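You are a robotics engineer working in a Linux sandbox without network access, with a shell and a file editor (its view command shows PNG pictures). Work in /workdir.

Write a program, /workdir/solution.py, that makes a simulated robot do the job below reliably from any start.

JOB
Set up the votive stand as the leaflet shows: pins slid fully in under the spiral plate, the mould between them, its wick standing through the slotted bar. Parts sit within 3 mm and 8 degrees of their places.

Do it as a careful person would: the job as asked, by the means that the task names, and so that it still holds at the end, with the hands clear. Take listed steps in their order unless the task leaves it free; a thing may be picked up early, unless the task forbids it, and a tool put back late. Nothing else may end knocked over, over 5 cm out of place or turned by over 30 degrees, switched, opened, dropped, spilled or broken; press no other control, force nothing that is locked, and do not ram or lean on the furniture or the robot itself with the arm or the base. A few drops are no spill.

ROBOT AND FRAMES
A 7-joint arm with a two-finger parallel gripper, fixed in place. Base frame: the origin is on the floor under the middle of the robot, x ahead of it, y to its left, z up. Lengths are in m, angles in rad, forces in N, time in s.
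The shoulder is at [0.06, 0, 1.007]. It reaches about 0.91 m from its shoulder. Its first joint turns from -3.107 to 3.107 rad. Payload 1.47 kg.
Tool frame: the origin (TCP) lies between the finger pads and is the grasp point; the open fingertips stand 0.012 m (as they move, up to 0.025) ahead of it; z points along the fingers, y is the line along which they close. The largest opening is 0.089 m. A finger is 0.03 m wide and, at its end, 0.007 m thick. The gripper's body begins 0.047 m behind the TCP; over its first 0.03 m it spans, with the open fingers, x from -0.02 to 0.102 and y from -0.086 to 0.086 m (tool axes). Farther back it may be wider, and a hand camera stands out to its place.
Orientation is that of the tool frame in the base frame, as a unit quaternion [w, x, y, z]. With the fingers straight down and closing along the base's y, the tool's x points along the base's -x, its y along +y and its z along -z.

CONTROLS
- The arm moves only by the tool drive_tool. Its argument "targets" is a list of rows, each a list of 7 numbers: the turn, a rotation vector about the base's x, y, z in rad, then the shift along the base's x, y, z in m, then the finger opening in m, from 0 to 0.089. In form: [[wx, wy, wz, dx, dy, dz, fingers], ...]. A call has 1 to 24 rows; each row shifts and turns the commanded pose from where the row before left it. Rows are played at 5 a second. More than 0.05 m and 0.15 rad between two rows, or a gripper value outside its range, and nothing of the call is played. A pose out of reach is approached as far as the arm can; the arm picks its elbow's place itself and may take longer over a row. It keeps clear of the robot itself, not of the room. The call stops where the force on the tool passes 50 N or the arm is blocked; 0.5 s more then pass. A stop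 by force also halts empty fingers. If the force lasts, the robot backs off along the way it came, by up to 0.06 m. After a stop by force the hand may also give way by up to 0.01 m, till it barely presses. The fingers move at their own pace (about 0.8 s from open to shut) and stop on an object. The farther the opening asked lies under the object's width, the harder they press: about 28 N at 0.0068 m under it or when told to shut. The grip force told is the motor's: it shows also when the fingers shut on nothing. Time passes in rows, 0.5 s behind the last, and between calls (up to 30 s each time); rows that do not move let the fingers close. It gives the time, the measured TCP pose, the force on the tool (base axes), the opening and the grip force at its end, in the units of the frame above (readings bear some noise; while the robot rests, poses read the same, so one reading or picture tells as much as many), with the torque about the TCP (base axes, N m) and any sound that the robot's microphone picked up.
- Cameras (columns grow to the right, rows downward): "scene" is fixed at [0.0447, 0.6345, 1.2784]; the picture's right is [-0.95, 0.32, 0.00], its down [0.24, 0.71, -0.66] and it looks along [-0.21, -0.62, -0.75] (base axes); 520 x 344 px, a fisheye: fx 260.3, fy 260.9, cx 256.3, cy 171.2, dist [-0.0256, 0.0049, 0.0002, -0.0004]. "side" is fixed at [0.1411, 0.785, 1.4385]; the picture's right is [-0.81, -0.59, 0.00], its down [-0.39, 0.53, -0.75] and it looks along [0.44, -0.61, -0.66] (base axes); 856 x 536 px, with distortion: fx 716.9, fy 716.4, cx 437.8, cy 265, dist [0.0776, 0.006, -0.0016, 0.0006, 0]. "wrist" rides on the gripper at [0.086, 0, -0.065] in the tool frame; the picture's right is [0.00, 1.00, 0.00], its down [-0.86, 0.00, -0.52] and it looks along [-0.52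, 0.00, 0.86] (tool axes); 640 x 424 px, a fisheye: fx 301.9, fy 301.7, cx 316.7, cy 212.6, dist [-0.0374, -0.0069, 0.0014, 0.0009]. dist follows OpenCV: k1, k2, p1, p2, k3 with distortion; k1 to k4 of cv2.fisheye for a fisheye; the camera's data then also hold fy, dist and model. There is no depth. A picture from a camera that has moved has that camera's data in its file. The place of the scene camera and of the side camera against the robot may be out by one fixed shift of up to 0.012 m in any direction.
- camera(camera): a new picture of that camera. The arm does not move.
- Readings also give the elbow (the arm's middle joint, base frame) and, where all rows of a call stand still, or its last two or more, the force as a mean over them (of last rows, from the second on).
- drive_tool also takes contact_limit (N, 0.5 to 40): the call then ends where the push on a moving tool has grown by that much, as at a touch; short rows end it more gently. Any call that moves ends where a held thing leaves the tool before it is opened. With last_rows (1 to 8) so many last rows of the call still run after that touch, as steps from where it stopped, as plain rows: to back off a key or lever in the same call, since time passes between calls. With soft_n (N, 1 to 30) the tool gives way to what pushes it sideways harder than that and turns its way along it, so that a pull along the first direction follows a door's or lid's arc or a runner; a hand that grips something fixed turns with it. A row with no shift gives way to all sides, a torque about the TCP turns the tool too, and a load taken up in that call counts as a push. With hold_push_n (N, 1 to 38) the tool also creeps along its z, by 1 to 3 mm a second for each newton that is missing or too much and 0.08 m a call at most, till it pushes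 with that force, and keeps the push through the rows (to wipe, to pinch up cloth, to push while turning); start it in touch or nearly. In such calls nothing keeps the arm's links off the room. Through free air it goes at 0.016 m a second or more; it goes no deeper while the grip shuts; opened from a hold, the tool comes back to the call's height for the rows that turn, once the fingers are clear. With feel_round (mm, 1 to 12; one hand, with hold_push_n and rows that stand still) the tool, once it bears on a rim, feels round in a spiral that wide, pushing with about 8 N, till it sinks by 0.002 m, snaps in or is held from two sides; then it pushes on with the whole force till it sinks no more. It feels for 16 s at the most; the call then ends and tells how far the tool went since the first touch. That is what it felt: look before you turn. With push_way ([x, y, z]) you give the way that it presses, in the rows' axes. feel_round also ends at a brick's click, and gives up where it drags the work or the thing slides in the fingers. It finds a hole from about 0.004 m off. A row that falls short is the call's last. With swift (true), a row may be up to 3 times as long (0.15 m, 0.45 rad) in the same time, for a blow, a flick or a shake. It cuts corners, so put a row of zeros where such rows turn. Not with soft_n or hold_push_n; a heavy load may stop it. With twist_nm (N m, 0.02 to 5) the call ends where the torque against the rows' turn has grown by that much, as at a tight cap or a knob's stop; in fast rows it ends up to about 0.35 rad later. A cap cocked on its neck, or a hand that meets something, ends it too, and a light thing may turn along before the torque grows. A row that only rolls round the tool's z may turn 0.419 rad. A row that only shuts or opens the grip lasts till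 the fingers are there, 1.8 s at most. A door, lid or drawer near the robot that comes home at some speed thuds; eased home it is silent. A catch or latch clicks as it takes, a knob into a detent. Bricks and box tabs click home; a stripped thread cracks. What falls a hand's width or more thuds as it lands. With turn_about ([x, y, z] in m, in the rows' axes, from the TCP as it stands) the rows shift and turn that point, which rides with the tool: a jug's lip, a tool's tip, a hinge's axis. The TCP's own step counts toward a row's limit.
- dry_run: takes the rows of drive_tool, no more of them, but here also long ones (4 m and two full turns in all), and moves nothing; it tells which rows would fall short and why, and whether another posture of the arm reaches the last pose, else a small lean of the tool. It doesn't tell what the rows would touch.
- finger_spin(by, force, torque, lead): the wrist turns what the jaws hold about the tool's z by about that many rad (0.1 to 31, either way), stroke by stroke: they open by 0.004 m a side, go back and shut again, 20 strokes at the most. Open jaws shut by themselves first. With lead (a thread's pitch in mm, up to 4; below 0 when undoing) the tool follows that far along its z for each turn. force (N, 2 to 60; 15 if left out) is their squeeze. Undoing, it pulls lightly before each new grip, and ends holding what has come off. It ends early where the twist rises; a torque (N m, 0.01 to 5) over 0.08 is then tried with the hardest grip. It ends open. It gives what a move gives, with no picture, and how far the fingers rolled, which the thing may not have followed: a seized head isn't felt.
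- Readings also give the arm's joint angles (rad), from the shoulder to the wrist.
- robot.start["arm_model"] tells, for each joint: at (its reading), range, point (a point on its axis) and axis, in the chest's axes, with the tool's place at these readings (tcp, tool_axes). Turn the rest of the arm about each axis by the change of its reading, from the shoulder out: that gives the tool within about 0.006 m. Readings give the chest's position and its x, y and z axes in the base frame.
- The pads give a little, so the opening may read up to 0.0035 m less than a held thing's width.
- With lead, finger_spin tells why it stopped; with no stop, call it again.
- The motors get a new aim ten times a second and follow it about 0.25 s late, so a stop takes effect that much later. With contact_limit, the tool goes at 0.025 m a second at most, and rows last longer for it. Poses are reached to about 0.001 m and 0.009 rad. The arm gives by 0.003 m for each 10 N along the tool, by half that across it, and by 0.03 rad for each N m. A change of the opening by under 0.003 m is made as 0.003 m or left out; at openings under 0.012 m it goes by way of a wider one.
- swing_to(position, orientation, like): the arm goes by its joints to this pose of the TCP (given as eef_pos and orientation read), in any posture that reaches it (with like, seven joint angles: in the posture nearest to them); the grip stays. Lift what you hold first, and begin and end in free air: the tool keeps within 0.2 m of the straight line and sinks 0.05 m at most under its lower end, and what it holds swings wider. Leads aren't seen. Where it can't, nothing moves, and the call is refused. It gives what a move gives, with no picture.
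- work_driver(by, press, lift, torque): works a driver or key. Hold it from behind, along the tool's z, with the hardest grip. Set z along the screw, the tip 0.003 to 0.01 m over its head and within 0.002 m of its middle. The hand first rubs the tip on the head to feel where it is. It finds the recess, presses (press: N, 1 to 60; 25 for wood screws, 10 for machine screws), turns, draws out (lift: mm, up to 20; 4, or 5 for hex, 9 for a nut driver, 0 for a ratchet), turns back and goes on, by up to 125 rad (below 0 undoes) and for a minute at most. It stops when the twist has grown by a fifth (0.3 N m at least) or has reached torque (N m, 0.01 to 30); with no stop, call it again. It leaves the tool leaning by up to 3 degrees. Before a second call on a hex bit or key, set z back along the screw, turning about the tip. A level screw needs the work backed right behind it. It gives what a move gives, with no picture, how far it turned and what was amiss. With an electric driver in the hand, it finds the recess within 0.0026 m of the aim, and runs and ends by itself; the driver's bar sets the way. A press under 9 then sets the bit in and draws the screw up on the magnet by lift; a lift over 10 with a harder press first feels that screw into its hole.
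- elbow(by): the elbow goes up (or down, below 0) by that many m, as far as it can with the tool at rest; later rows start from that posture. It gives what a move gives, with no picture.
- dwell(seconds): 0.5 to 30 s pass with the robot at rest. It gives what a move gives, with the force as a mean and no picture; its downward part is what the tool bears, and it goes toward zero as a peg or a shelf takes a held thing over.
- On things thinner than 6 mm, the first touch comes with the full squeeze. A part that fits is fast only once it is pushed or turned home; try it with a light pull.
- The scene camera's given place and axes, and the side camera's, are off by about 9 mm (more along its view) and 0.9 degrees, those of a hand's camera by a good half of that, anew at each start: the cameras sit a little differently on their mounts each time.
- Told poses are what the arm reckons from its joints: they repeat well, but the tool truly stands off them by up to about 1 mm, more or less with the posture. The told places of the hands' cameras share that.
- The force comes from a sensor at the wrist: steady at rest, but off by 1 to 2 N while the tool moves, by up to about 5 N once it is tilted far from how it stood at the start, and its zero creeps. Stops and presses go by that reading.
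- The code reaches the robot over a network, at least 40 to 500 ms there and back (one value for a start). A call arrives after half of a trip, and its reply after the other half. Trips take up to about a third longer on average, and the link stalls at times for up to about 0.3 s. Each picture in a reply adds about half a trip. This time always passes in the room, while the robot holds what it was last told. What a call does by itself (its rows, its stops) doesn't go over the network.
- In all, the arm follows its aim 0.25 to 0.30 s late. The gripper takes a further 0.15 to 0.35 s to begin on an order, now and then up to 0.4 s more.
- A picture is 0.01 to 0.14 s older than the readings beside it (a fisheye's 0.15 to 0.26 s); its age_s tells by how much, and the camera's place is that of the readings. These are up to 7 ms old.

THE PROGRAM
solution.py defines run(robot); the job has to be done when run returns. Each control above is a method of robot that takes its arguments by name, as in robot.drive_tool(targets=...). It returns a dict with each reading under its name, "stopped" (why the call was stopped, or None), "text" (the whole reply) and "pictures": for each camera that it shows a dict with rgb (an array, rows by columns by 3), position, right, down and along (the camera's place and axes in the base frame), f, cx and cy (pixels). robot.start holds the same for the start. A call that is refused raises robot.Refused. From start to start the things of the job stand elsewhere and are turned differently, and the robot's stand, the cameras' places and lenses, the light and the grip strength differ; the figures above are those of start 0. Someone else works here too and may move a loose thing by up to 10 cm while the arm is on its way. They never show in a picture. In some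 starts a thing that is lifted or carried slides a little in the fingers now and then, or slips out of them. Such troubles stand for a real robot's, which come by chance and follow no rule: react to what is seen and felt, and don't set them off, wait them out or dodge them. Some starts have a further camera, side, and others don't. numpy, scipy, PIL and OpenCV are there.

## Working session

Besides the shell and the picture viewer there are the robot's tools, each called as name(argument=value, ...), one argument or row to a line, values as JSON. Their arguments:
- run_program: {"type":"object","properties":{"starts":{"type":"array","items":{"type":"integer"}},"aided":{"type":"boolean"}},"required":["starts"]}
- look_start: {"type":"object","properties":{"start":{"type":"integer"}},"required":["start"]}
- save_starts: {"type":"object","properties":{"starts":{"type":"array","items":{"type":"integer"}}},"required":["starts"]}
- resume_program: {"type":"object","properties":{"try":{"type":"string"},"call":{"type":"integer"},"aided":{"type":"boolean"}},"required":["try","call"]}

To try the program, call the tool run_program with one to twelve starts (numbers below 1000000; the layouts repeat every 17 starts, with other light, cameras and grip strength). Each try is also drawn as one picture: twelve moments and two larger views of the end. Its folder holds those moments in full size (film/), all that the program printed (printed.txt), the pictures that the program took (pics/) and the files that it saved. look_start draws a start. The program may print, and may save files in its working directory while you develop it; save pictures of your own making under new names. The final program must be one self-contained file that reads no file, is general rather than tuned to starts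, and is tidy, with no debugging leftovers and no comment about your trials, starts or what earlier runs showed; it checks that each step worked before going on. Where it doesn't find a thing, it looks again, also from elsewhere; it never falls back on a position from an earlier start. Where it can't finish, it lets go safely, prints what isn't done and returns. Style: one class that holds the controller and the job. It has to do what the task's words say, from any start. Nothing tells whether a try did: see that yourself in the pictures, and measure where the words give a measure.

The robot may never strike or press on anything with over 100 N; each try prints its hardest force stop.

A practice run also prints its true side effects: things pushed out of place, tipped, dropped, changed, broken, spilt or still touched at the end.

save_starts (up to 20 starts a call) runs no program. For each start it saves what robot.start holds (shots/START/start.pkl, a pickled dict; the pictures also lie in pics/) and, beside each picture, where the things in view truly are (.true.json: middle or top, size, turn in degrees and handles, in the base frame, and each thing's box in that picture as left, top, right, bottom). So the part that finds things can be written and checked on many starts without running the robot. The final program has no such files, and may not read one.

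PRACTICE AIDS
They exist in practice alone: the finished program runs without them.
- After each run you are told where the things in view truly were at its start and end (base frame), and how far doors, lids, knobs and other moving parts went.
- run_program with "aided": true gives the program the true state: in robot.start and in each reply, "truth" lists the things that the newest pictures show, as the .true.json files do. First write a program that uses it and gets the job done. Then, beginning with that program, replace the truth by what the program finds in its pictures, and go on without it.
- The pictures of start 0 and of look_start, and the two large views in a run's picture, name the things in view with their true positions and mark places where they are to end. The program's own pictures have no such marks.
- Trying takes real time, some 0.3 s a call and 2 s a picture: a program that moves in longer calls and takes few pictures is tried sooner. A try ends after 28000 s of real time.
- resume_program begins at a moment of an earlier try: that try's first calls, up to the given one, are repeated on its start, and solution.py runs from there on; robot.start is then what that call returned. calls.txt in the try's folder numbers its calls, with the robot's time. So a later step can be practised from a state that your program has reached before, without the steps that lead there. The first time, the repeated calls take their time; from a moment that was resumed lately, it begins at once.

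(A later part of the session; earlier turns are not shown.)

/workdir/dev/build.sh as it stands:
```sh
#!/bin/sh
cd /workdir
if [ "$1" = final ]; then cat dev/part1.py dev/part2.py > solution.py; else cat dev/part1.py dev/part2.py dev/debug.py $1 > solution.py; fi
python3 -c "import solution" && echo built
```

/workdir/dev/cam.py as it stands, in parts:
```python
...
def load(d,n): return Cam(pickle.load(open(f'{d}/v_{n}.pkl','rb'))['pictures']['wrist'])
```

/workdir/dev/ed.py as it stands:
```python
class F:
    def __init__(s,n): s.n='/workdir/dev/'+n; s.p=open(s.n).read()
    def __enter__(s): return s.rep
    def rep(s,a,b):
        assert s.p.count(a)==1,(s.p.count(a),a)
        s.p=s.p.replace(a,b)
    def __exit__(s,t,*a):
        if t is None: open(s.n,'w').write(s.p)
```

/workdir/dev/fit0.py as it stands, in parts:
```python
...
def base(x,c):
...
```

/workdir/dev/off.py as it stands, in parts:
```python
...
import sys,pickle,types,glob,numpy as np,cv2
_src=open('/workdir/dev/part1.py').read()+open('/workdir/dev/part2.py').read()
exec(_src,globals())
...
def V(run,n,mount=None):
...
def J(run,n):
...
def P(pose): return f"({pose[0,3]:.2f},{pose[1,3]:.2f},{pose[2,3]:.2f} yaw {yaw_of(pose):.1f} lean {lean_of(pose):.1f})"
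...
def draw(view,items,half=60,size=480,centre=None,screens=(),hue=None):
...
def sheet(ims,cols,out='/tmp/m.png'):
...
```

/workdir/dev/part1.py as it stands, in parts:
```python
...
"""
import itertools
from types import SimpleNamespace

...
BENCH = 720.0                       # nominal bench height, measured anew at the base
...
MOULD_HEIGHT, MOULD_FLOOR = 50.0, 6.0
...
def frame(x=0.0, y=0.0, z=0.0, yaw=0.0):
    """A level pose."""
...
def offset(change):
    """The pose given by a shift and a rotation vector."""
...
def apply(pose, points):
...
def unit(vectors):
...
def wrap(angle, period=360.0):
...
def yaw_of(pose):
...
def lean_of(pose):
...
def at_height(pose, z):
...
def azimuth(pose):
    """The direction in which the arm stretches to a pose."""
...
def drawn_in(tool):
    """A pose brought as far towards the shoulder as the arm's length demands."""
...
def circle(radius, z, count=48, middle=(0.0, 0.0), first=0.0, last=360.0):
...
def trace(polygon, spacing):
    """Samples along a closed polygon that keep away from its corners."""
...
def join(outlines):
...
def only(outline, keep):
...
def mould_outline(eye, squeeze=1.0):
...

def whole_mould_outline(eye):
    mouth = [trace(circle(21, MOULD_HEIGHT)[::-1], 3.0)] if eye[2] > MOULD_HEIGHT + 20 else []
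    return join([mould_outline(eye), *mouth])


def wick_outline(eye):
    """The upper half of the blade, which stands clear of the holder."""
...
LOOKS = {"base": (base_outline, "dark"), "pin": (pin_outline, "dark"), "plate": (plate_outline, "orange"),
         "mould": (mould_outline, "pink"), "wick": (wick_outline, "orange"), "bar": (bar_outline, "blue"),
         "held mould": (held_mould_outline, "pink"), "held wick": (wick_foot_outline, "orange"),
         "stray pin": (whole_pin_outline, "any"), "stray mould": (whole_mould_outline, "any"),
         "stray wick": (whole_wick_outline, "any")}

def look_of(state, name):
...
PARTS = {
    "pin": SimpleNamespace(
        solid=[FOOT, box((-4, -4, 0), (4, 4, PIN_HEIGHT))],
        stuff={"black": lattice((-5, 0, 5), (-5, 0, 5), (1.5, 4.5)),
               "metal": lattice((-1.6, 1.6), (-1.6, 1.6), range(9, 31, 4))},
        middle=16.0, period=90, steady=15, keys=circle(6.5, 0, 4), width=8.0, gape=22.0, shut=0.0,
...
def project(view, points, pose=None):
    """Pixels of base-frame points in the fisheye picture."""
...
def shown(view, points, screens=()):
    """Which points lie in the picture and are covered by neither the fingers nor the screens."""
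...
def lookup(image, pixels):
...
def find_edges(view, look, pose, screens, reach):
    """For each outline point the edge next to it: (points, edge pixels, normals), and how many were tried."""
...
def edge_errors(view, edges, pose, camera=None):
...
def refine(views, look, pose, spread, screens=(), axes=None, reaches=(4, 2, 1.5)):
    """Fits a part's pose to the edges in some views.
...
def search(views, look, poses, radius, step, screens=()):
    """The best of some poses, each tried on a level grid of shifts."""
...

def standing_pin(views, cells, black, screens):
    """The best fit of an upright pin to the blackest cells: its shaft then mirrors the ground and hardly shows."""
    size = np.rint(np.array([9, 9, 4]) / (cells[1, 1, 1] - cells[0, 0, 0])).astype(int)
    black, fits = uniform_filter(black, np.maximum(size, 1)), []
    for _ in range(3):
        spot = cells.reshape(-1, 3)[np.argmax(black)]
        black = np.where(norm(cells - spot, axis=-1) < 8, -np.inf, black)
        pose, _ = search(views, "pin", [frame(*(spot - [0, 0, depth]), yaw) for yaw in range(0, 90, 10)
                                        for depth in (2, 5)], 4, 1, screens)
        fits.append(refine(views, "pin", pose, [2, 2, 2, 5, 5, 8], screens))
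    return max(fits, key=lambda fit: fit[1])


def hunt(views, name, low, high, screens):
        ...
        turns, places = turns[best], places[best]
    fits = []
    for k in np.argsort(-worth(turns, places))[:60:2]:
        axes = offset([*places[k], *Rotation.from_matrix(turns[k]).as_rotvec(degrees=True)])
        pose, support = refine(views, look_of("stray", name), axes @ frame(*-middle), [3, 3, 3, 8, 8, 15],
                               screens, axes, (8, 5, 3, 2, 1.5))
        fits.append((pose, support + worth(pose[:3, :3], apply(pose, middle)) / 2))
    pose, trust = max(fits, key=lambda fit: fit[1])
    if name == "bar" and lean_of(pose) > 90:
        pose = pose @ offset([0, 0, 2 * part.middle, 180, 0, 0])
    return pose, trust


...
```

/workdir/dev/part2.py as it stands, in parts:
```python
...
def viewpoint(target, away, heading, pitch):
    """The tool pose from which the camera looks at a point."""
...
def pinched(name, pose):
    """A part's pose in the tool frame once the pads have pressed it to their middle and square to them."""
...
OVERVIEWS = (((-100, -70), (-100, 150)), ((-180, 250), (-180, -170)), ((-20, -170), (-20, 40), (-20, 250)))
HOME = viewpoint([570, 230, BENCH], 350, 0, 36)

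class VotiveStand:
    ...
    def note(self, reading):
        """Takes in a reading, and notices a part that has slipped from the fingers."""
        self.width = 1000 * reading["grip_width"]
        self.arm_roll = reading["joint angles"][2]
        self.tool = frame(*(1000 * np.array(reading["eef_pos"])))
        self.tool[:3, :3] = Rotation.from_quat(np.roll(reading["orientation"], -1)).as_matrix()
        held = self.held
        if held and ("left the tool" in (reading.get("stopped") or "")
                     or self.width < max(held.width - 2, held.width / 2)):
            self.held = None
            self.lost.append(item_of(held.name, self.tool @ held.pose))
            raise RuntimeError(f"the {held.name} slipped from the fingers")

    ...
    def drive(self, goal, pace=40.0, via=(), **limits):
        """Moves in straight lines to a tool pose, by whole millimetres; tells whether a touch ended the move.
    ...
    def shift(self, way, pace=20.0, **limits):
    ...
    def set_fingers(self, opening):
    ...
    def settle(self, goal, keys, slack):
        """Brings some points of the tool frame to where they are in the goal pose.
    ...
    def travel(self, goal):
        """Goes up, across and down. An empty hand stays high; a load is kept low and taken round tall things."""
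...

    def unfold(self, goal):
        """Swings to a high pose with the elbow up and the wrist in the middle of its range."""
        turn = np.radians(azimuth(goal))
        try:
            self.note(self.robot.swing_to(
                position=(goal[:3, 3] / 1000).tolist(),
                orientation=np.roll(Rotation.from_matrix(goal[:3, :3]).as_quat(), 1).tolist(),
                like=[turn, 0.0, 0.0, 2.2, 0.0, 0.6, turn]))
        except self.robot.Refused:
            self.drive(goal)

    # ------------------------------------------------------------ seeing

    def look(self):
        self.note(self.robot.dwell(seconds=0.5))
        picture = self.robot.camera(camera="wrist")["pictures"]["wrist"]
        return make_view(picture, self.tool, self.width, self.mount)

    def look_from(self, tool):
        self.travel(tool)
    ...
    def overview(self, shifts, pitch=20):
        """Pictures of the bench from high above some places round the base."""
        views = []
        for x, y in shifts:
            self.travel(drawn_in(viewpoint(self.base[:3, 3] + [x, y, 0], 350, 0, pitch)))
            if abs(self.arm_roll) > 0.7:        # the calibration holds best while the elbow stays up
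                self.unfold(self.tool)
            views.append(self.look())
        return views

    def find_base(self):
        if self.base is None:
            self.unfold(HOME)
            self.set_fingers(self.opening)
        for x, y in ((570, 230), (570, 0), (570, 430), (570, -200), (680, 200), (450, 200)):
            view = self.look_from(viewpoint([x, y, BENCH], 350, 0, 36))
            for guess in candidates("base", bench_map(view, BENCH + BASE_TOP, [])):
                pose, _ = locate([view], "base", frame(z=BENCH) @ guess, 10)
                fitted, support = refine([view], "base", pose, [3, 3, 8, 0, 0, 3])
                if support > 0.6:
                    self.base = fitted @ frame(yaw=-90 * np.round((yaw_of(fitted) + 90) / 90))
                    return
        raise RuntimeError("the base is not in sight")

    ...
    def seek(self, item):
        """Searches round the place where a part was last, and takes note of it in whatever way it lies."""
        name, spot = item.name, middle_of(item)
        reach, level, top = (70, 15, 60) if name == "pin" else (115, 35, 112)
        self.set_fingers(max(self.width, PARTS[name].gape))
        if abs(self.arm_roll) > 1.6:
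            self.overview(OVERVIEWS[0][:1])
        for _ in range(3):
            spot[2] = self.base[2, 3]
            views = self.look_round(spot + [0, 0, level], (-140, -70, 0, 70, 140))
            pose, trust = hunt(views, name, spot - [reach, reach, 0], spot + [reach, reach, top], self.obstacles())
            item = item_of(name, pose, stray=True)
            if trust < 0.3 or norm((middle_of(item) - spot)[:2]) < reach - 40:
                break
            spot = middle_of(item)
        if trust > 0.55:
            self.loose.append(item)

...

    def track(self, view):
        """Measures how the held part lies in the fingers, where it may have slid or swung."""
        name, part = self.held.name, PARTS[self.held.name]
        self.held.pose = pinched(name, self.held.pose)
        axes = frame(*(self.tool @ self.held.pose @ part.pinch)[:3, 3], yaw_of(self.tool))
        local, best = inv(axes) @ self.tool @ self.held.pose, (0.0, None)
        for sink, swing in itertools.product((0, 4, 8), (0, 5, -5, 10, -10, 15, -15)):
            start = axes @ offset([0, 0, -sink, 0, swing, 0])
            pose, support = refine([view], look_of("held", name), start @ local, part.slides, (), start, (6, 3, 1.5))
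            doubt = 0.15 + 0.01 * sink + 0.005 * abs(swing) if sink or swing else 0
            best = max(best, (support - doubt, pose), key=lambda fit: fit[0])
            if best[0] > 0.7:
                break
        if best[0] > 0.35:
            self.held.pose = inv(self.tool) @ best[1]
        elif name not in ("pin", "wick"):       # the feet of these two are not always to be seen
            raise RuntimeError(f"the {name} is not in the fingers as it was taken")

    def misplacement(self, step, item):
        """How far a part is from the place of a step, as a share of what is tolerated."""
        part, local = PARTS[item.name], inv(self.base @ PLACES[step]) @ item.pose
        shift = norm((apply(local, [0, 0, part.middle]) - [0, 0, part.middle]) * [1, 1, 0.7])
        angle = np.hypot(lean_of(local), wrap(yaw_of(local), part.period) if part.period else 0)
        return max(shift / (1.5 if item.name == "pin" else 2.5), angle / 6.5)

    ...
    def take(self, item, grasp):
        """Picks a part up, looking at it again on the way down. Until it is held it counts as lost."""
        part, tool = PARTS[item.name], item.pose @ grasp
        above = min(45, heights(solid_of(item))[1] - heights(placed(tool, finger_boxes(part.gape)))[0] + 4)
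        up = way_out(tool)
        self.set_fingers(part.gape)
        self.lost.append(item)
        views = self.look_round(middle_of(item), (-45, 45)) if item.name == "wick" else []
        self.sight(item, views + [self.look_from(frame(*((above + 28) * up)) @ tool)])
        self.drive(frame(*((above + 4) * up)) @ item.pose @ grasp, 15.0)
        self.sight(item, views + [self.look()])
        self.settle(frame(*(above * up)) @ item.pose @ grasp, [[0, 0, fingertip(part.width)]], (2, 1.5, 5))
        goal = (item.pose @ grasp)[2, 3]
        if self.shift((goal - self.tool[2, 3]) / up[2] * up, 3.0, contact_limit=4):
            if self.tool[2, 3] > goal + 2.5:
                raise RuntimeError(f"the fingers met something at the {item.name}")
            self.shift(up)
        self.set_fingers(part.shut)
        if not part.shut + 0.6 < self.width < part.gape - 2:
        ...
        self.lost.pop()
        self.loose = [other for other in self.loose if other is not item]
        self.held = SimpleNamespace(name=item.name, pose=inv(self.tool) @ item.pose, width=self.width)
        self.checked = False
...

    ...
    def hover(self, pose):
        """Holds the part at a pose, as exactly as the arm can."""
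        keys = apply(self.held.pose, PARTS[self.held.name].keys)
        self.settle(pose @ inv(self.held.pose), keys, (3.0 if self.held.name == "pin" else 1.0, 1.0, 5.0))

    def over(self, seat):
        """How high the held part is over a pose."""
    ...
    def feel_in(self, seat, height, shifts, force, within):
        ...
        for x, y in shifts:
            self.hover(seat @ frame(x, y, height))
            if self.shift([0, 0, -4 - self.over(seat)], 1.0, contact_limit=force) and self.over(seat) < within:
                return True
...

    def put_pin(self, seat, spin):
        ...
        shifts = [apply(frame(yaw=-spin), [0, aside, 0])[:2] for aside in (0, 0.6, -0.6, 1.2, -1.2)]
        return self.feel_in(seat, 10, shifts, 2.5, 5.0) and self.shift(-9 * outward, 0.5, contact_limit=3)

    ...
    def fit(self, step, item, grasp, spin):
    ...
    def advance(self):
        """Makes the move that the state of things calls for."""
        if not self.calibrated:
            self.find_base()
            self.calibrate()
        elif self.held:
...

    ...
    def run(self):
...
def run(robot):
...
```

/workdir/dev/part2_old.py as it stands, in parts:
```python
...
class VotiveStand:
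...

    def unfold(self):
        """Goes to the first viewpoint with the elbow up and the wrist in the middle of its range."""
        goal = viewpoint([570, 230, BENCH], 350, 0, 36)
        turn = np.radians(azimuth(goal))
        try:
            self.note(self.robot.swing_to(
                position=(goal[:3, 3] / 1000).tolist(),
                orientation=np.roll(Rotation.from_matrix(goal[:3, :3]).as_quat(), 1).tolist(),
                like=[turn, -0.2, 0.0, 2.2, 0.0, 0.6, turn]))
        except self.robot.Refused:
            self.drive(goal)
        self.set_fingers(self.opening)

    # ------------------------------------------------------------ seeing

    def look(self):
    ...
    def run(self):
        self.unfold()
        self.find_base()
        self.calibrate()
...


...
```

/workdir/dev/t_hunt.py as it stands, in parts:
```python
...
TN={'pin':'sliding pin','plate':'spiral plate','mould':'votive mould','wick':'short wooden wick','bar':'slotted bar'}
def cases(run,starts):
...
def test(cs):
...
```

View /tmp/m.png

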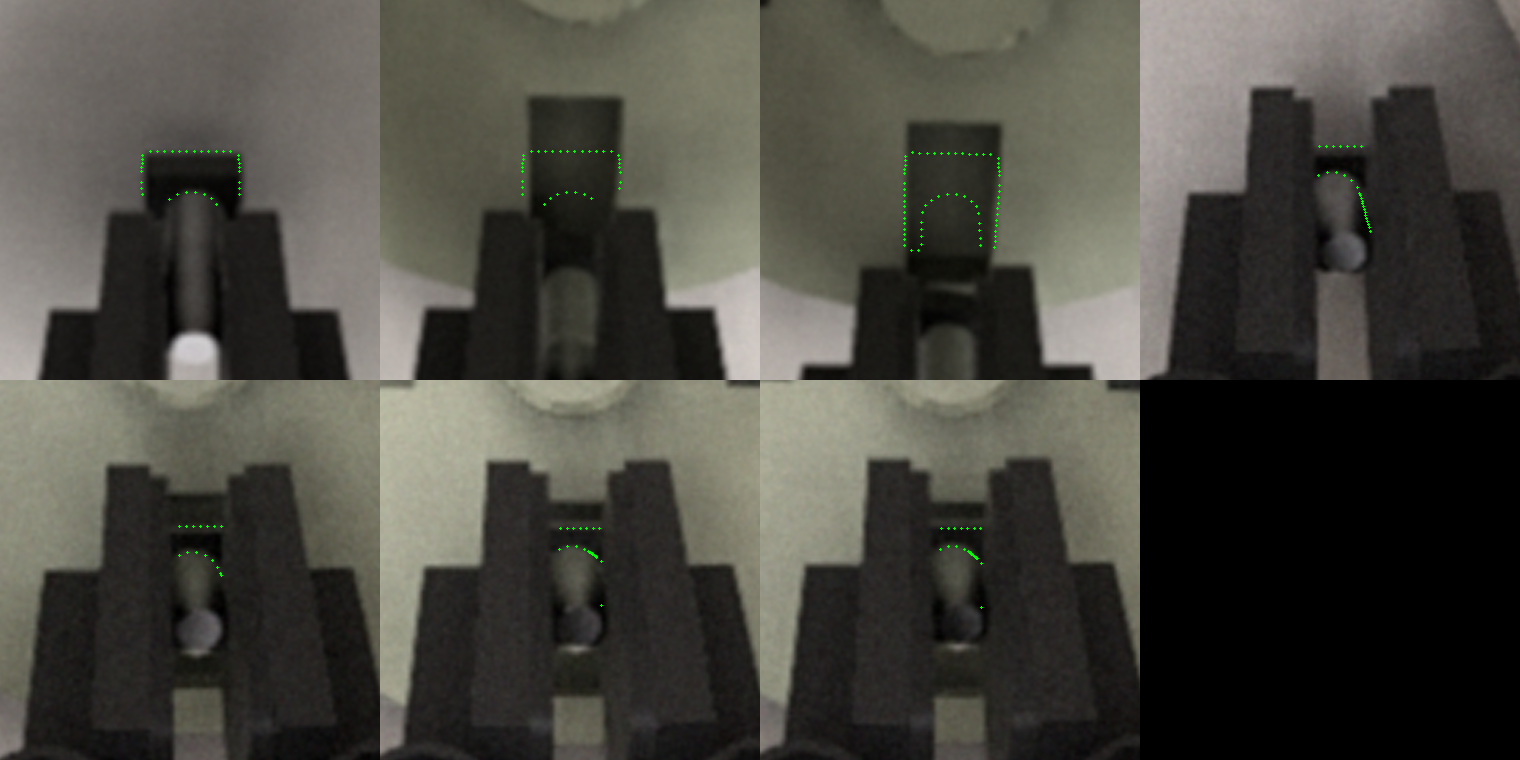

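```bash
cd /workdir; cat > /tmp/slides.py <<'E'
import sys,os,re; sys.path.insert(0,'/workdir/dev')
from t_hunt import *
for d in sorted(glob.glob('/workdir/runs/0*')):
    m=re.search(r'(\d+)_start(\d+)',d); run=(int(m[1]),int(m[2]))
    if run[0]<int(sys.argv[1]): continue
    prev=None; carries=0
    for f in sorted(glob.glob(d+'/v*.pkl')):
        x=pickle.load(open(f,'rb')); h=x['state']['held'] if 'state' in x else x.get('held') and SimpleNamespace(name=x['held'][0],pose=x['held'][1])
        if not h or not x.get('truth'): prev=None; continue
        p=x['tool']@h.pose; ts=[t for t in x['truth'] if t['name']==TN[h.name]]
        if not ts: continue
        t=min(ts,key=lambda t:norm(1000*np.array(t['centre'])-apply(p,[0,0,PARTS[h.name].middle])))
        c=apply(inv(x['tool']),1000*np.array(t['centre'])); yaw=t['yaw']-yaw_of(x['tool'])
        if prev is None:
            carries+=1
            if h.name!='plate':
                e=c-apply(h.pose,[0,0,PARTS[h.name].middle])
                if norm(e)>3: print(run,f[-7:-4],h.name,'first look off',np.round(e,1),'tilt',t['tilt'],round(lean_of(p)))
        elif norm(c-prev[0])>2 or abs(wrap(yaw-prev[1]))>3 or abs(t['tilt']-prev[2])>3: print(run,f[-7:-4],h.name,'moved',np.round(c-prev[0],1),'yaw',round(wrap(yaw-prev[1])),'tilt',prev[2],t['tilt'],'model lean',round(lean_of(p)),'pitch',round(np.degrees(np.arcsin(x['tool'][2,0]))))
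        prev=(c,yaw,t['tilt'])
    if carries: print(run,'carries',carries)
E
python3 /tmp/slides.py 7
```

```text
(9, 1) carries 4
(9, 3) carries 5
(9, 4) carries 6
(10, 0) 030 pin first look off [ 2.8  0.6 -1. ] tilt 0 0
(10, 0) carries 7
(10, 14) 015 pin moved [ 13.5 -16.7   9.2] yaw 16 tilt 0 0 model lean 0 pitch 0
(10, 14) carries 1
(10, 2) 047 plate moved [-0.2  0.6  3.6] yaw 0 tilt 0 3 model lean 0 pitch -1
(10, 2) 064 wick moved [ 0.3 -0.2  2. ] yaw 0 tilt 1 1 model lean 0 pitch 14
(10, 2) carries 7
(10, 3) carries 7
(10, 4) carries 7
(11, 0) carries 7
(11, 3) 055 bar first look off [ 3.4 -0.2 -0.6] tilt 0 0
(11, 3) carries 7
(11, 4) carries 7
(12, 0) carries 3
(12, 2) carries 2
(13, 0) 016 pin moved [ 0.5 -0.1 -0.3] yaw 0 tilt 0 11 model lean 1 pitch 11
(13, 0) 017 pin moved [0.  0.6 0.4] yaw 0 tilt 11 1 model lean 1 pitch 0
(13, 0) 044 pin moved [ 0.5  0.5 -0.6] yaw 1 tilt 0 4 model lean 0 pitch 35
(13, 0) 143 plate moved [-0.7 -0.3  3.2] yaw 0 tilt 0 2 model lean 0 pitch 1
(13, 0) carries 13
(13, 2) 061 plate moved [-0.   0.1 10.1] yaw 0 tilt 0 5 model lean 0 pitch 0
(13, 2) carries 7
(14, 0) 034 pin moved [-0.2 -0.6  6.2] yaw 8 tilt 0 1 model lean 0 pitch 0
(14, 0) 056 pin first look off [-0.6  1.   3.2] tilt 0 3
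(14, 0) 096 bar moved [0.1 0.9 2.2] yaw 0 tilt 0 0 model lean 0 pitch 0
(14, 0) carries 9
(14, 3) carries 8
(15, 1) carries 9
(15, 4) carries 9
(15, 5) 038 pin first look off [ 2.7  0.1 -2.6] tilt 0 1
(15, 5) 119 wick first look off [-3.1  0.7 16.9] tilt 1 0
(15, 5) carries 9
(16, 5) 042 pin moved [-21.    0.2   7.4] yaw -9 tilt 0 1 model lean 0 pitch 1
(16, 5) 043 pin moved [-0.1  0.   0.5] yaw -1 tilt 1 7 model lean 1 pitch -5
(16, 5) carries 7
(16, 6) carries 8
(16, 7) carries 8
(16, 8) 034 pin moved [-0.3 -0.5  0.2] yaw 0 tilt 1 10 model lean 1 pitch 41
(16, 8) carries 9
```

```bash
cd /workdir; cat > /tmp/a.py <<'E'
import sys; sys.path.insert(0,'/workdir/dev')
from off import *
import off
LOOKS['mouth']=(lambda eye: only(trace(circle(21, MOULD_HEIGHT)[::-1], 3.0), np.full(48,eye[2] > MOULD_HEIGHT + 20)),'any')
ims=[]
run=(16,5)
for ns,p in (((88,89,90,91,92),frame(662,395.5,719)),((99,100,101,102,103),None)):
    vs=[V(run,n) for n in ns]
    if p is None: p=[i for i in J(run,109).loose+J(run,109).lost if i.name=='mould'][0].pose
    print(P(p))
    for q in (p,p@offset([0,0,50,180,0,0])):
        print([ (len(e[0][0]),e[1],int((np.abs(edge_errors(v,e[0],q))<0.8).sum())) for v in vs for e in [find_edges(v,'mouth',q,[],1.5)]])
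    ims+=[draw(v,[('stray mould',p)],90,310,project(v,apply(p,[[0,0,25]]))[0]) for v in vs]
sheet(ims,5)
E
grep "HUNT mould" runs/016_start5/printed.txt | cut -c1-170; python3 /tmp/a.py
```

```text
[ 583.8|361] HUNT mould [87] [623.0, 331.0, 719.0] [853.0, 561.0, 831.0] -> (663.7,396.6,769.8 y17.1 l177.5) trust 1.39 err [ 0.8 -0.  -0.1] tilt 0 cpu 2
[ 611.7|376] HUNT mould [88, 89, 90, 91, 92] [548.0, 281.0, 719.0] [778.0, 511.0, 831.0] -> (662.0,395.5,768.3 y2.1 l179.7) trust 1.37 err [ 0.1 -0.4 -1.7] tilt 0 cpu 6
[ 682.7|414] HUNT mould [97, 98, 99, 100, 101] [371.0, 185.0, 719.0] [601.0, 415.0, 831.0] -> (498.8,342.0,745.2 y-13.6 l89.4) trust 1.03 err [-0.9 -0.3 -1.6] tilt 90 cpu
[ 778.5|462] HUNT mould [109, 110, 111, 112, 113] [371.0, 185.0, 719.0] [601.0, 415.0, 831.0] -> (483.9,301.3,768.4 y-7.9 l179.8) trust 1.27 err [-0.1  0.2 -1.6] tilt 180
[ 871.3|510] HUNT mould [121, 122, 123, 124, 125] [371.0, 156.0, 719.0] [601.0, 386.0, 831.0] -> (508.7,261.1,745.2 y-101.4 l89.4) trust 1.10 err [ 0.3 -0.5 -1.5] tilt 90
(662.00,395.50,719.00 yaw 0.0 lean 0.0)
[(13, 48, 0), (30, 48, 0), (18, 48, 2), (8, 48, 0), (25, 48, 0)]
[(0, 0, 0), (0, 0, 0), (0, 0, 0), (0, 0, 0), (0, 0, 0)]Traceback (most recent call last):
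  File "/tmp/a.py", line 9, in <module>
    if p is None: p=[i for i in J(run,109).loose+J(run,109).lost if i.name=='mould'][0].pose
                    ~~~~~~~~~~~~~~~~~~~~~~~~~~~~~~~~~~~~~~~~~~~~~~~~~~~~~~~~~~~~~~~~^^^
IndexError: list index out of range
```

View /tmp/m.png

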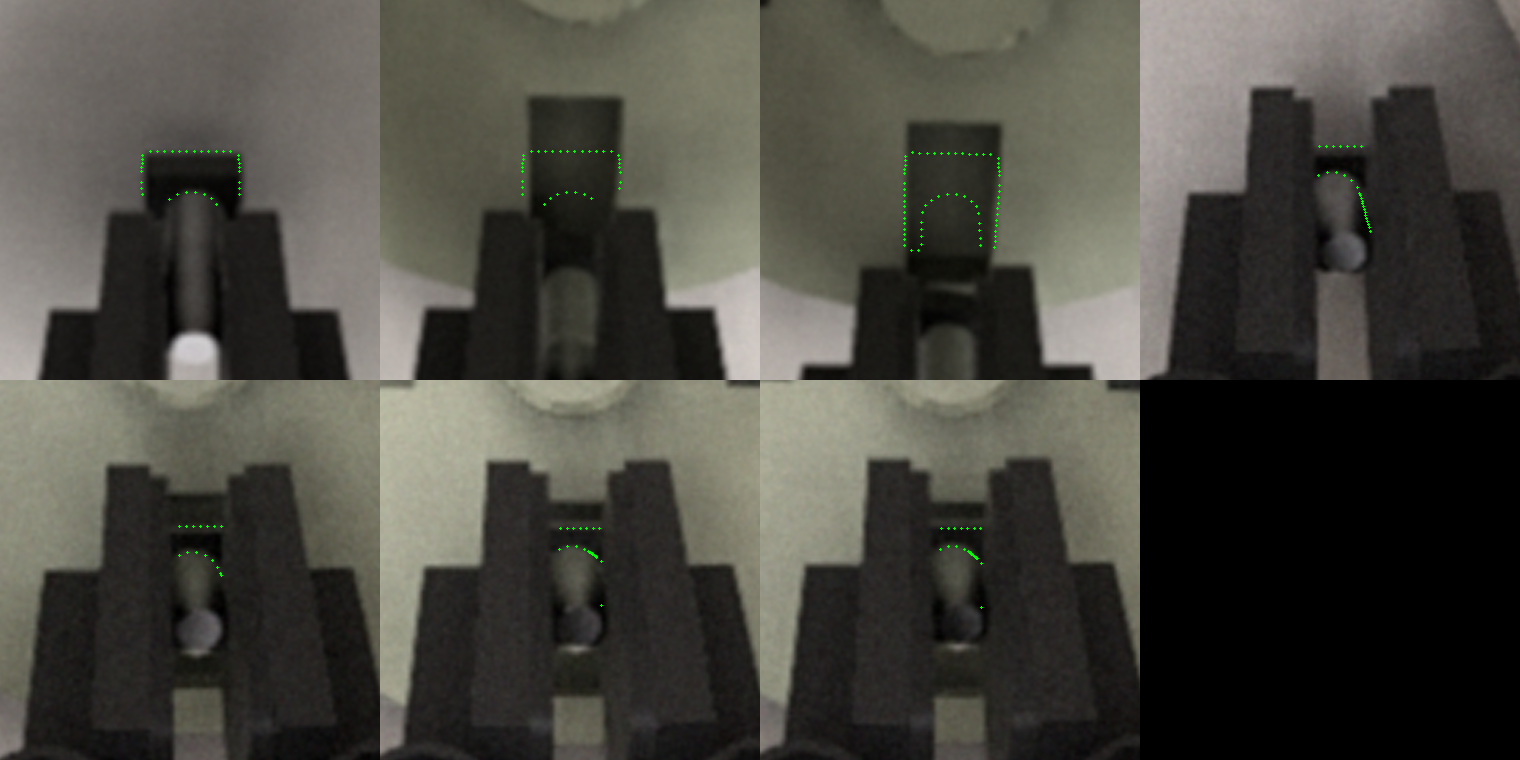

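```bash
cd /workdir; cat > /tmp/a.py <<'E'
import sys; sys.path.insert(0,'/workdir/dev')
from off import *
ims=[]
run=(16,5)
for n0,n1 in ((88,94),(97,106),(109,118)):
    vs=[V(run,n) for n in range(n0,n0+5)]
    p=[i for i in J(run,n1).loose if i.name=='mould'][0].pose
    if n0==88: p=p@offset([0,0,50,180,0,0])
    ims+=[draw(v,[('stray mould',p)],70,310,project(v,apply(p,[[0,0,25]]))[0]) for v in vs]
sheet(ims,5)
E
python3 /tmp/a.py && echo ok
```

```text
ok
```

View /tmp/m.png

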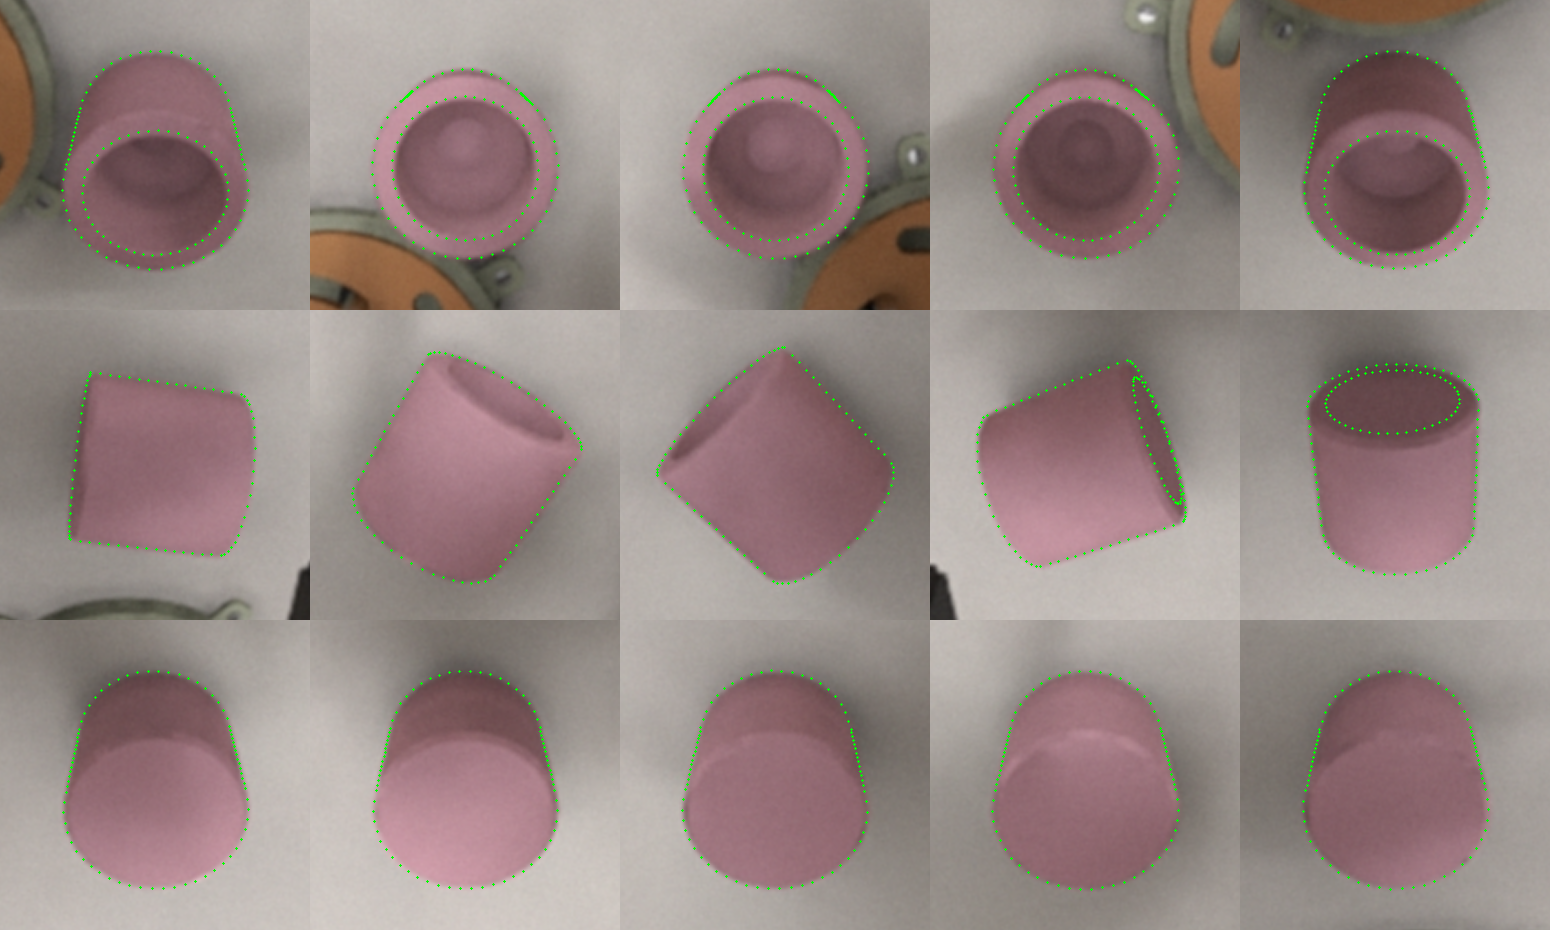

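```bash
cd /workdir; cat > /tmp/e.py <<'E'
import sys; sys.path.insert(0,'/workdir/dev')
from ed import F
with F('part1.py') as rep:
    rep('''def whole_mould_outline(eye):
    mouth = [trace(circle(21, MOULD_HEIGHT)[::-1], 3.0)] if eye[2] > MOULD_HEIGHT + 20 else []
    return join([mould_outline(eye), *mouth])


''','')
    rep('''         "stray pin": (whole_pin_outline, "any"), "stray mould": (whole_mould_outline, "any"),
         "stray wick": (whole_wick_outline, "any")}''','''         "stray pin": (whole_pin_outline, "any"), "stray wick": (whole_wick_outline, "any")}''')
    rep('''def standing_pin(''','''def hollowness(views, mould, screens):
    """How much lighter the mould's rim is than its mouth; a middling value where neither is seen."""
    rim, mouth = (apply(mould, circle(radius, MOULD_HEIGHT)) for radius in (23, 17))
    ratios = [(lookup(view.hues["dark"], project(view, rim)) / lookup(view.hues["dark"], project(view, mouth)))[
        shown(view, rim, screens) & shown(view, mouth, screens)]
        for view in views if apply(inv(mould), view.pose[:3, 3])[2] > MOULD_HEIGHT + 25]
    return np.mean(np.concatenate([[1.06], *ratios]))


def standing_pin(''')
    rep('''    if name == "bar" and lean_of(pose) > 90:
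        pose = pose @ offset([0, 0, 2 * part.middle, 180, 0, 0])
    return pose, trust
''','''    ways_up = pose, pose @ offset([0, 0, 2 * part.middle, 180, 0, 0])
    if name == "mould":
        return max(ways_up, key=lambda way: hollowness(views, way, screens)), trust
    return min(ways_up, key=lean_of) if name == "bar" else pose, trust
''')
with F('part2.py') as rep:
    a=open('/workdir/dev/part2.py').read()
    rep(a[a.index('    def track(self'):a.index('    def misplacement(self')],'''    def track(self, view):
        """Measures how the held part lies in the fingers, where its weight may have drawn it down."""
        held, part = self.held, PARTS[self.held.name]
        held.pose = pinched(held.name, held.pose)
        axes = frame(*(self.tool @ held.pose @ part.pinch)[:3, 3], yaw_of(self.tool))
        local, best = inv(axes) @ self.tool @ held.pose, (0.0, None)
        spread = np.multiply(part.slides, [0.3, 1, 6, 1, 1, 1] if held.seen else 1)
        swings = (0, 5, -5, 10, -10, 15, -15) if held.name == "plate" else (0,)
        for sink, swing in itertools.product(range(0, 16, 3), swings):
            start = axes @ offset([0, 0, -sink, 0, swing, 0])
            pose, support = refine([view], look_of("held", held.name), start @ local, spread, (), start, (6, 3, 1.5))
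            aside = apply(inv(start), (pose @ part.pinch)[:3, 3])[0] if held.name in ("pin", "wick") else 0
            doubt = (aside / 4) ** 2 + (0.15 + 0.01 * sink + 0.005 * abs(swing) if sink or swing else 0)
            best = max(best, (support - doubt, pose), key=lambda fit: fit[0])
            if best[0] > 0.7:
                break
        if best[0] > 0.35:
            held.pose, held.seen = inv(self.tool) @ best[1], True
        elif held.name not in ("pin", "wick"):      # the feet of these two are not always to be seen
            raise RuntimeError(f"the {held.name} is not in the fingers as it was taken")

''')
    rep('''pose=inv(self.tool) @ item.pose, width=self.width)''','''pose=inv(self.tool) @ item.pose, width=self.width, seen=False)''')
    rep('''        keys = apply(self.held.pose, PARTS[self.held.name].keys)
''','''        drop = self.over(pose)
        if drop > 5:
            self.hover(frame(z=drop) @ pose, 0)
''' if False else '''        keys = apply(self.held.pose, PARTS[self.held.name].keys)
''')
    rep('''        """Holds the part at a pose, as exactly as the arm can."""
        keys = apply(self.held.pose, PARTS[self.held.name].keys)
        self.settle(pose @ inv(self.held.pose), keys, (3.0 if self.held.name == "pin" else 1.0, 1.0, 5.0))
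''','''        """Holds the part at a pose, as exactly as the arm can. A long way down is felt for."""
        keys = apply(self.held.pose, PARTS[self.held.name].keys)
        goal, drop = pose @ inv(self.held.pose), self.over(pose)
        if drop > 6:
            self.drive(frame(z=drop) @ goal, 10.0)
            if self.shift([0, 0, -drop], 4.0, contact_limit=4):
                self.shift([0, 0, 3])
                goal = at_height(goal, self.tool[2, 3])
        self.settle(goal, keys, (3.0 if self.held.name == "pin" else 1.0, 1.0, 5.0))
''')
    rep('''-4 - self.over(seat)], 1.0''','''-8 - self.over(seat)], 1.0''')
    rep('''self.shift(-9 * outward''','''self.shift(-11 * outward''')
    rep(a[a.index('    def unfold(self'):a.index('    # ------------------------------------------------------------ seeing')],'''    def unfold(self):
        """Goes high over the bench and swings the elbow up and the wrist to the middle of its range."""
        self.travel(frame(*HOME[:3, 3], azimuth(HOME) - azimuth(self.tool)) @ frame(*-self.tool[:3, 3]) @ self.tool)
        turn = np.radians(azimuth(HOME))
        with contextlib.suppress(self.robot.Refused):
            self.note(self.robot.swing_to(
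                position=(HOME[:3, 3] / 1000).tolist(),
                orientation=np.roll(Rotation.from_matrix(HOME[:3, :3]).as_quat(), 1).tolist(),
                like=[turn, 0.0, 0.0, 2.2, 0.0, 0.7, turn]))

    def contorted(self, limit):
        """Whether the upper arm or the forearm is rolled beyond a limit (in rad), or the wrist bent backwards."""
        return max(abs(self.joints[2]), abs(self.joints[4]) / 1.3) > limit or self.joints[5] < 0

''')
    rep('''        self.arm_roll = reading["joint angles"][2]
''','''        self.joints = reading["joint angles"]
''')
    rep('''            self.travel(drawn_in(viewpoint(self.base[:3, 3] + [x, y, 0], 350, 0, pitch)))
            if abs(self.arm_roll) > 0.7:        # the calibration holds best while the elbow stays up
                self.unfold(self.tool)
''','''            tool = drawn_in(viewpoint(self.base[:3, 3] + [x, y, 0], 350, 0, pitch))
            self.travel(tool)
            if self.contorted(0.9):     # the calibration holds best while the elbow stays up
                self.unfold()
                self.travel(tool)
''')
    rep('''        if self.base is None:
            self.unfold(HOME)
            self.set_fingers(self.opening)
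''','''        self.unfold()
''')
    rep('''        if abs(self.arm_roll) > 1.6:
            self.overview(OVERVIEWS[0][:1])
''','')
    rep('''        """Makes the move that the state of things calls for."""
''','''        """Makes the move that the state of things calls for."""
        if self.contorted(1.5) and not self.held:
            self.unfold()
''')
    rep('HOME = viewpoint([570, 230, BENCH], 350, 0, 36)','HOME = viewpoint([520, 230, BENCH], 350, 0, 20)')
with F('part1.py') as rep:
    rep('import itertools\n','import contextlib\nimport itertools\n')
E
python3 /tmp/e.py; dev/build.sh; cat > /tmp/a.py <<'E'
import sys; sys.path.insert(0,'/workdir/dev')
from t_hunt import *
import off
h=off.hollowness
def hh(*a):
    r=h(*a); print('   hollow %.3f lean %.0f'%(r,lean_of(a[1]))); return r
off.hollowness=hh
test([((16,5),'mould',range(n,n+k),np.array(s)) for n,k,s in ((87,1,[738,446,719.]),(88,5,[663,396,719.]),(97,5,[486,300,719.]),(109,5,[486,300,719.]),(121,5,[486,271,719.]))]+[c for c in cases(11,[0,3,4]) if c[1]=='mould'])
E
python3 /tmp/a.py
```

```text
built
   hollow 1.463 lean 2
   hollow 1.060 lean 178
(16, 5) mould err [ 0.5 -0.3 -0.6] tilt 2/0 trust 1.40 2.1s
    pick (662.2,394.4,774.0 h54.9 p7.8 r-0.9) rest 1.7 (-2.4,0.0,54.5 h0.0 p10.0 r0.0) lean 0.0 0.3sTraceback (most recent call last):
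  File "/tmp/a.py", line 8, in <module>
    test([((16,5),'mould',range(n,n+k),np.array(s)) for n,k,s in ((87,1,[738,446,719.]),(88,5,[663,396,719.]),(97,5,[486,300,719.]),(109,5,[486,300,719.]),(121,5,[486,271,719.]))]+[c for c in cases(11,[0,3,4]) if c[1]=='mould'])
    ~~~~^^^^^^^^^^^^^^^^^^^^^^^^^^^^^^^^^^^^^^^^^^^^^^^^^^^^^^^^^^^^^^^^^^^^^^^^^^^^^^^^^^^^^^^^^^^^^^^^^^^^^^^^^^^^^^^^^^^^^^^^^^^^^^^^^^^^^^^^^^^^^^^^^^^^^^^^^^^^^^^^^^^^^^^^^^^^^^^^^^^^^^^^^^^^^^^^^^^^^^^^^^^^^^^^^^^^^^^^^^^^
  File "/workdir/dev/t_hunt.py", line 23, in test
    ims+=[draw(v,[(look_of('stray',name),pose)],h,260,project(v,c[None])[0],j.obstacles(but=it)) for v in (views[1],views[-1])]
                                                                                                           ~~~~~^^^
IndexError: list index out of range
```

```bash
cd /workdir; sed -i 's/(views\[1\],views\[-1\])/(views[len(views)>1],views[-1])/' dev/t_hunt.py; python3 /tmp/a.py
```

```text
   hollow 1.463 lean 2
   hollow 1.060 lean 178
(16, 5) mould err [ 0.5 -0.3 -0.6] tilt 2/0 trust 1.40 2.1s
    pick (662.2,394.4,774.0 h54.9 p7.8 r-0.9) rest 1.7 (-2.4,0.0,54.5 h0.0 p10.0 r0.0) lean 0.0 0.3s
   hollow 1.060 lean 180
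   hollow 1.382 lean 0
(16, 5) mould err [-0.  -0.5 -1.4] tilt 0/0 trust 1.37 5.8s
    pick (659.6,395.8,773.1 h-8.6 p10.1 r-0.1) rest 1.7 (-2.4,-0.0,54.5 h0.0 p10.0 r0.0) lean 0.0 0.2s
   hollow 1.041 lean 90
   hollow 1.104 lean 90
(16, 5) mould err [-0.9 -0.2 -1.5] tilt 90/90 trust 1.17 5.6s
    pick (496.5,331.9,760.5 h76.7 p-30.0 r-0.0) rest 10.1 (-15.0,-0.0,39.7 h0.0 p60.0 r0.0) lean 0.3 0.9s
   hollow 1.009 lean 0
   hollow 1.060 lean 180
(16, 5) mould err [-0.1  0.2 -1.6] tilt 180/180 trust 1.26 5.3s
    pick (484.6,302.6,771.5 h61.3 p-30.0 r0.0) rest 50.3 (-28.0,0.0,33.0 h0.0 p57.5 r0.0) lean 92.7 0.8s
   hollow 1.003 lean 90
   hollow 1.043 lean 90
(16, 5) mould err [ 0.3 -0.5 -1.5] tilt 90/90 trust 1.20 5.0s
    pick (485.8,266.2,760.6 h-12.5 p-30.0 r-0.0) rest 10.1 (-15.1,0.0,26.7 h0.0 p60.0 r0.0) lean 0.3 0.8s
   hollow 0.988 lean 90
   hollow 1.096 lean 90
(11, 0) mould err [-1.2  0.1 -2. ] tilt 90/90 trust 1.19 5.1s
    pick (631.3,421.1,755.5 h88.0 p0.0 r-0.0) rest 41.2 (13.4,0.0,39.5 h0.0 p-2.5 r0.0) lean 92.8 0.5s
   hollow 1.060 lean 90
   hollow 0.988 lean 90
(11, 3) mould err [ 0.2 -0.8 -0.5] tilt 90/90 trust 1.17 5.1s
    pick (638.6,382.2,757.2 h88.3 p-0.0 r0.0) rest 40.8 (13.5,-0.0,38.3 h0.0 p-2.5 r0.0) lean 92.4 0.5s
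   hollow 1.144 lean 90
   hollow 0.999 lean 90
(11, 4) mould err [-1.   0.5 -0. ] tilt 90/90 trust 1.14 5.3s
    pick (692.2,324.5,757.7 h89.0 p0.0 r-0.0) rest 40.7 (13.5,0.0,38.1 h0.0 p-2.5 r0.0) lean 92.2 0.5s
```

```bash
cd /workdir; cat > /tmp/b.py <<'E'
import sys; sys.path.insert(0,'/workdir/dev')
from t_hunt import *
import off
def hh(views,mould,screens):
    out=[]
    for rr in ((23,17),(22,18.5)):
        rim, mouth = (apply(mould, circle(radius, MOULD_HEIGHT)) for radius in rr)
        per=[]
        for v in views:
            e=apply(inv(mould),v.pose[:3,3])-[0,0,50]
            if e[2]>0.1*norm(e):
                r=np.log(lookup(v.hues["dark"], project(v, rim)) / lookup(v.hues["dark"], project(v, mouth)))[shown(v, rim, screens) & shown(v, mouth, screens)]
                if len(r): per.append('[%.2f: m %.3f abs %.3f med %.3f]'%(e[2]/norm(e),r.mean(),np.abs(r).mean(),np.median(np.abs(r))))
        print('    ',rr,' '.join(per))
    print()
    return h(views,mould,screens)
h=off.hollowness; off.hollowness=hh
test([((16,5),'mould',range(n,n+k),np.array(s)) for n,k,s in ((97,5,[486,300,719.]),(109,5,[486,300,719.]),(121,5,[486,271,719.]))]+[c for c in cases(11,[0,3,4]) if c[1]=='mould'])
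E
python3 /tmp/b.py | grep -v pick
```

```text
     (23, 17) [0.15: m 0.075 abs 0.079 med 0.073] [0.46: m 0.001 abs 0.012 med 0.011]
     (22, 18.5) [0.15: m 0.046 abs 0.050 med 0.045] [0.46: m -0.002 abs 0.017 med 0.016]

     (23, 17) [0.23: m 0.087 abs 0.091 med 0.088] [0.16: m 0.104 abs 0.106 med 0.060]
     (22, 18.5) [0.23: m 0.074 abs 0.081 med 0.066] [0.16: m 0.078 abs 0.080 med 0.038]

(16, 5) mould err [-0.9 -0.2 -1.5] tilt 90/90 trust 1.17 5.5s
     (23, 17) [0.84: m 0.020 abs 0.026 med 0.024] [0.84: m -0.013 abs 0.025 med 0.023] [0.85: m 0.006 abs 0.013 med 0.009] [0.85: m 0.008 abs 0.020 med 0.016] [0.85: m 0.020 abs 0.022 med 0.016]
     (22, 18.5) [0.84: m 0.011 abs 0.016 med 0.014] [0.84: m -0.006 abs 0.014 med 0.011] [0.85: m 0.003 abs 0.011 med 0.008] [0.85: m 0.004 abs 0.014 med 0.008] [0.85: m 0.012 abs 0.016 med 0.013]

     (23, 17) 
     (22, 18.5) 

(16, 5) mould err [-0.1  0.2 -1.6] tilt 180/180 trust 1.26 5.4s
     (23, 17) [0.39: m 0.001 abs 0.014 med 0.011]
     (22, 18.5) [0.39: m -0.000 abs 0.010 med 0.007]

     (23, 17) [0.34: m 0.009 abs 0.141 med 0.133] [0.22: m 0.057 abs 0.104 med 0.097]
     (22, 18.5) [0.34: m 0.018 abs 0.113 med 0.098] [0.22: m 0.053 abs 0.084 med 0.073]

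(16, 5) mould err [ 0.3 -0.5 -1.5] tilt 90/90 trust 1.20 5.5s
     (23, 17) [0.61: m -0.024 abs 0.034 med 0.029] [0.43: m -0.003 abs 0.031 med 0.023]
     (22, 18.5) [0.61: m -0.005 abs 0.023 med 0.018] [0.43: m -0.017 abs 0.027 med 0.023]

     (23, 17) [0.22: m 0.087 abs 0.120 med 0.113]
     (22, 18.5) [0.22: m 0.085 abs 0.112 med 0.098]

(11, 0) mould err [-1.2  0.1 -2. ] tilt 90/90 trust 1.19 5.1s
     (23, 17) [0.12: m 0.100 abs 0.103 med 0.084]
     (22, 18.5) [0.12: m 0.074 abs 0.077 med 0.056]

     (23, 17) [0.61: m -0.017 abs 0.024 med 0.021] [0.48: m -0.009 abs 0.020 med 0.018]
     (22, 18.5) [0.61: m -0.009 abs 0.018 med 0.013] [0.48: m -0.008 abs 0.017 med 0.013]

(11, 3) mould err [ 0.2 -0.8 -0.5] tilt 90/90 trust 1.17 5.1s
     (23, 17) [0.21: m 0.132 abs 0.135 med 0.144]
     (22, 18.5) [0.21: m 0.113 abs 0.115 med 0.107]

     (23, 17) [0.56: m -0.010 abs 0.018 med 0.015] [0.49: m 0.006 abs 0.025 med 0.015]
     (22, 18.5) [0.56: m -0.010 abs 0.013 med 0.011] [0.49: m -0.002 abs 0.012 med 0.009]

(11, 4) mould err [-1.   0.5 -0. ] tilt 90/90 trust 1.14 5.1s
```

```bash
cd /workdir; cat > /tmp/e.py <<'E'
import sys; sys.path.insert(0,'/workdir/dev')
from ed import F
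with F('part1.py') as rep:
    a=open('/workdir/dev/part1.py').read()
    rep(a[a.index('def hollowness('):a.index('def standing_pin(')],'''def hollowness(views, mould, screens):
    """How much the mould's rim and its mouth differ in light; a middling value where neither is seen."""
    rim, mouth = (apply(mould, circle(radius, MOULD_HEIGHT)) for radius in (23, 17))
    contrasts = [[0.06]]
    for view in views:
        if unit(view.pose[:3, 3] - rim.mean(0)) @ mould[:3, 2] > 0.18:
            a, b = (lookup(view.hues["dark"], project(view, ring)) - 0.01 for ring in (rim, mouth))
            contrasts.append(np.abs(a / b - 1)[shown(view, rim, screens) & shown(view, mouth, screens)])
    return np.mean(np.concatenate(contrasts))


''')
E
python3 /tmp/e.py; python3 /tmp/a.py | grep -v pick; dev/build.sh
```

```text
   hollow 0.453 lean 2
   hollow 0.060 lean 178
(16, 5) mould err [ 0.5 -0.3 -0.6] tilt 2/0 trust 1.40 2.2s
   hollow 0.060 lean 180
   hollow 0.378 lean 0
(16, 5) mould err [-0.  -0.5 -1.4] tilt 0/0 trust 1.37 5.6s
   hollow 0.013 lean 90
   hollow 0.095 lean 90
(16, 5) mould err [-0.9 -0.2 -1.5] tilt 90/90 trust 1.17 4.9s
   hollow 0.021 lean 0
   hollow 0.060 lean 180
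(16, 5) mould err [-0.1  0.2 -1.6] tilt 180/180 trust 1.26 5.0s
   hollow 0.014 lean 90
   hollow 0.122 lean 90
(16, 5) mould err [ 0.3 -0.5 -1.5] tilt 90/90 trust 1.20 5.1s
   hollow 0.032 lean 90
   hollow 0.126 lean 90
(11, 0) mould err [-1.2  0.1 -2. ] tilt 90/90 trust 1.19 4.9s
   hollow 0.060 lean 90
   hollow 0.022 lean 90
(11, 3) mould err [ 0.2 -0.8 -0.5] tilt 90/90 trust 1.17 5.2s
   hollow 0.144 lean 90
   hollow 0.022 lean 90
(11, 4) mould err [-1.   0.5 -0. ] tilt 90/90 trust 1.14 5.1s
built
```

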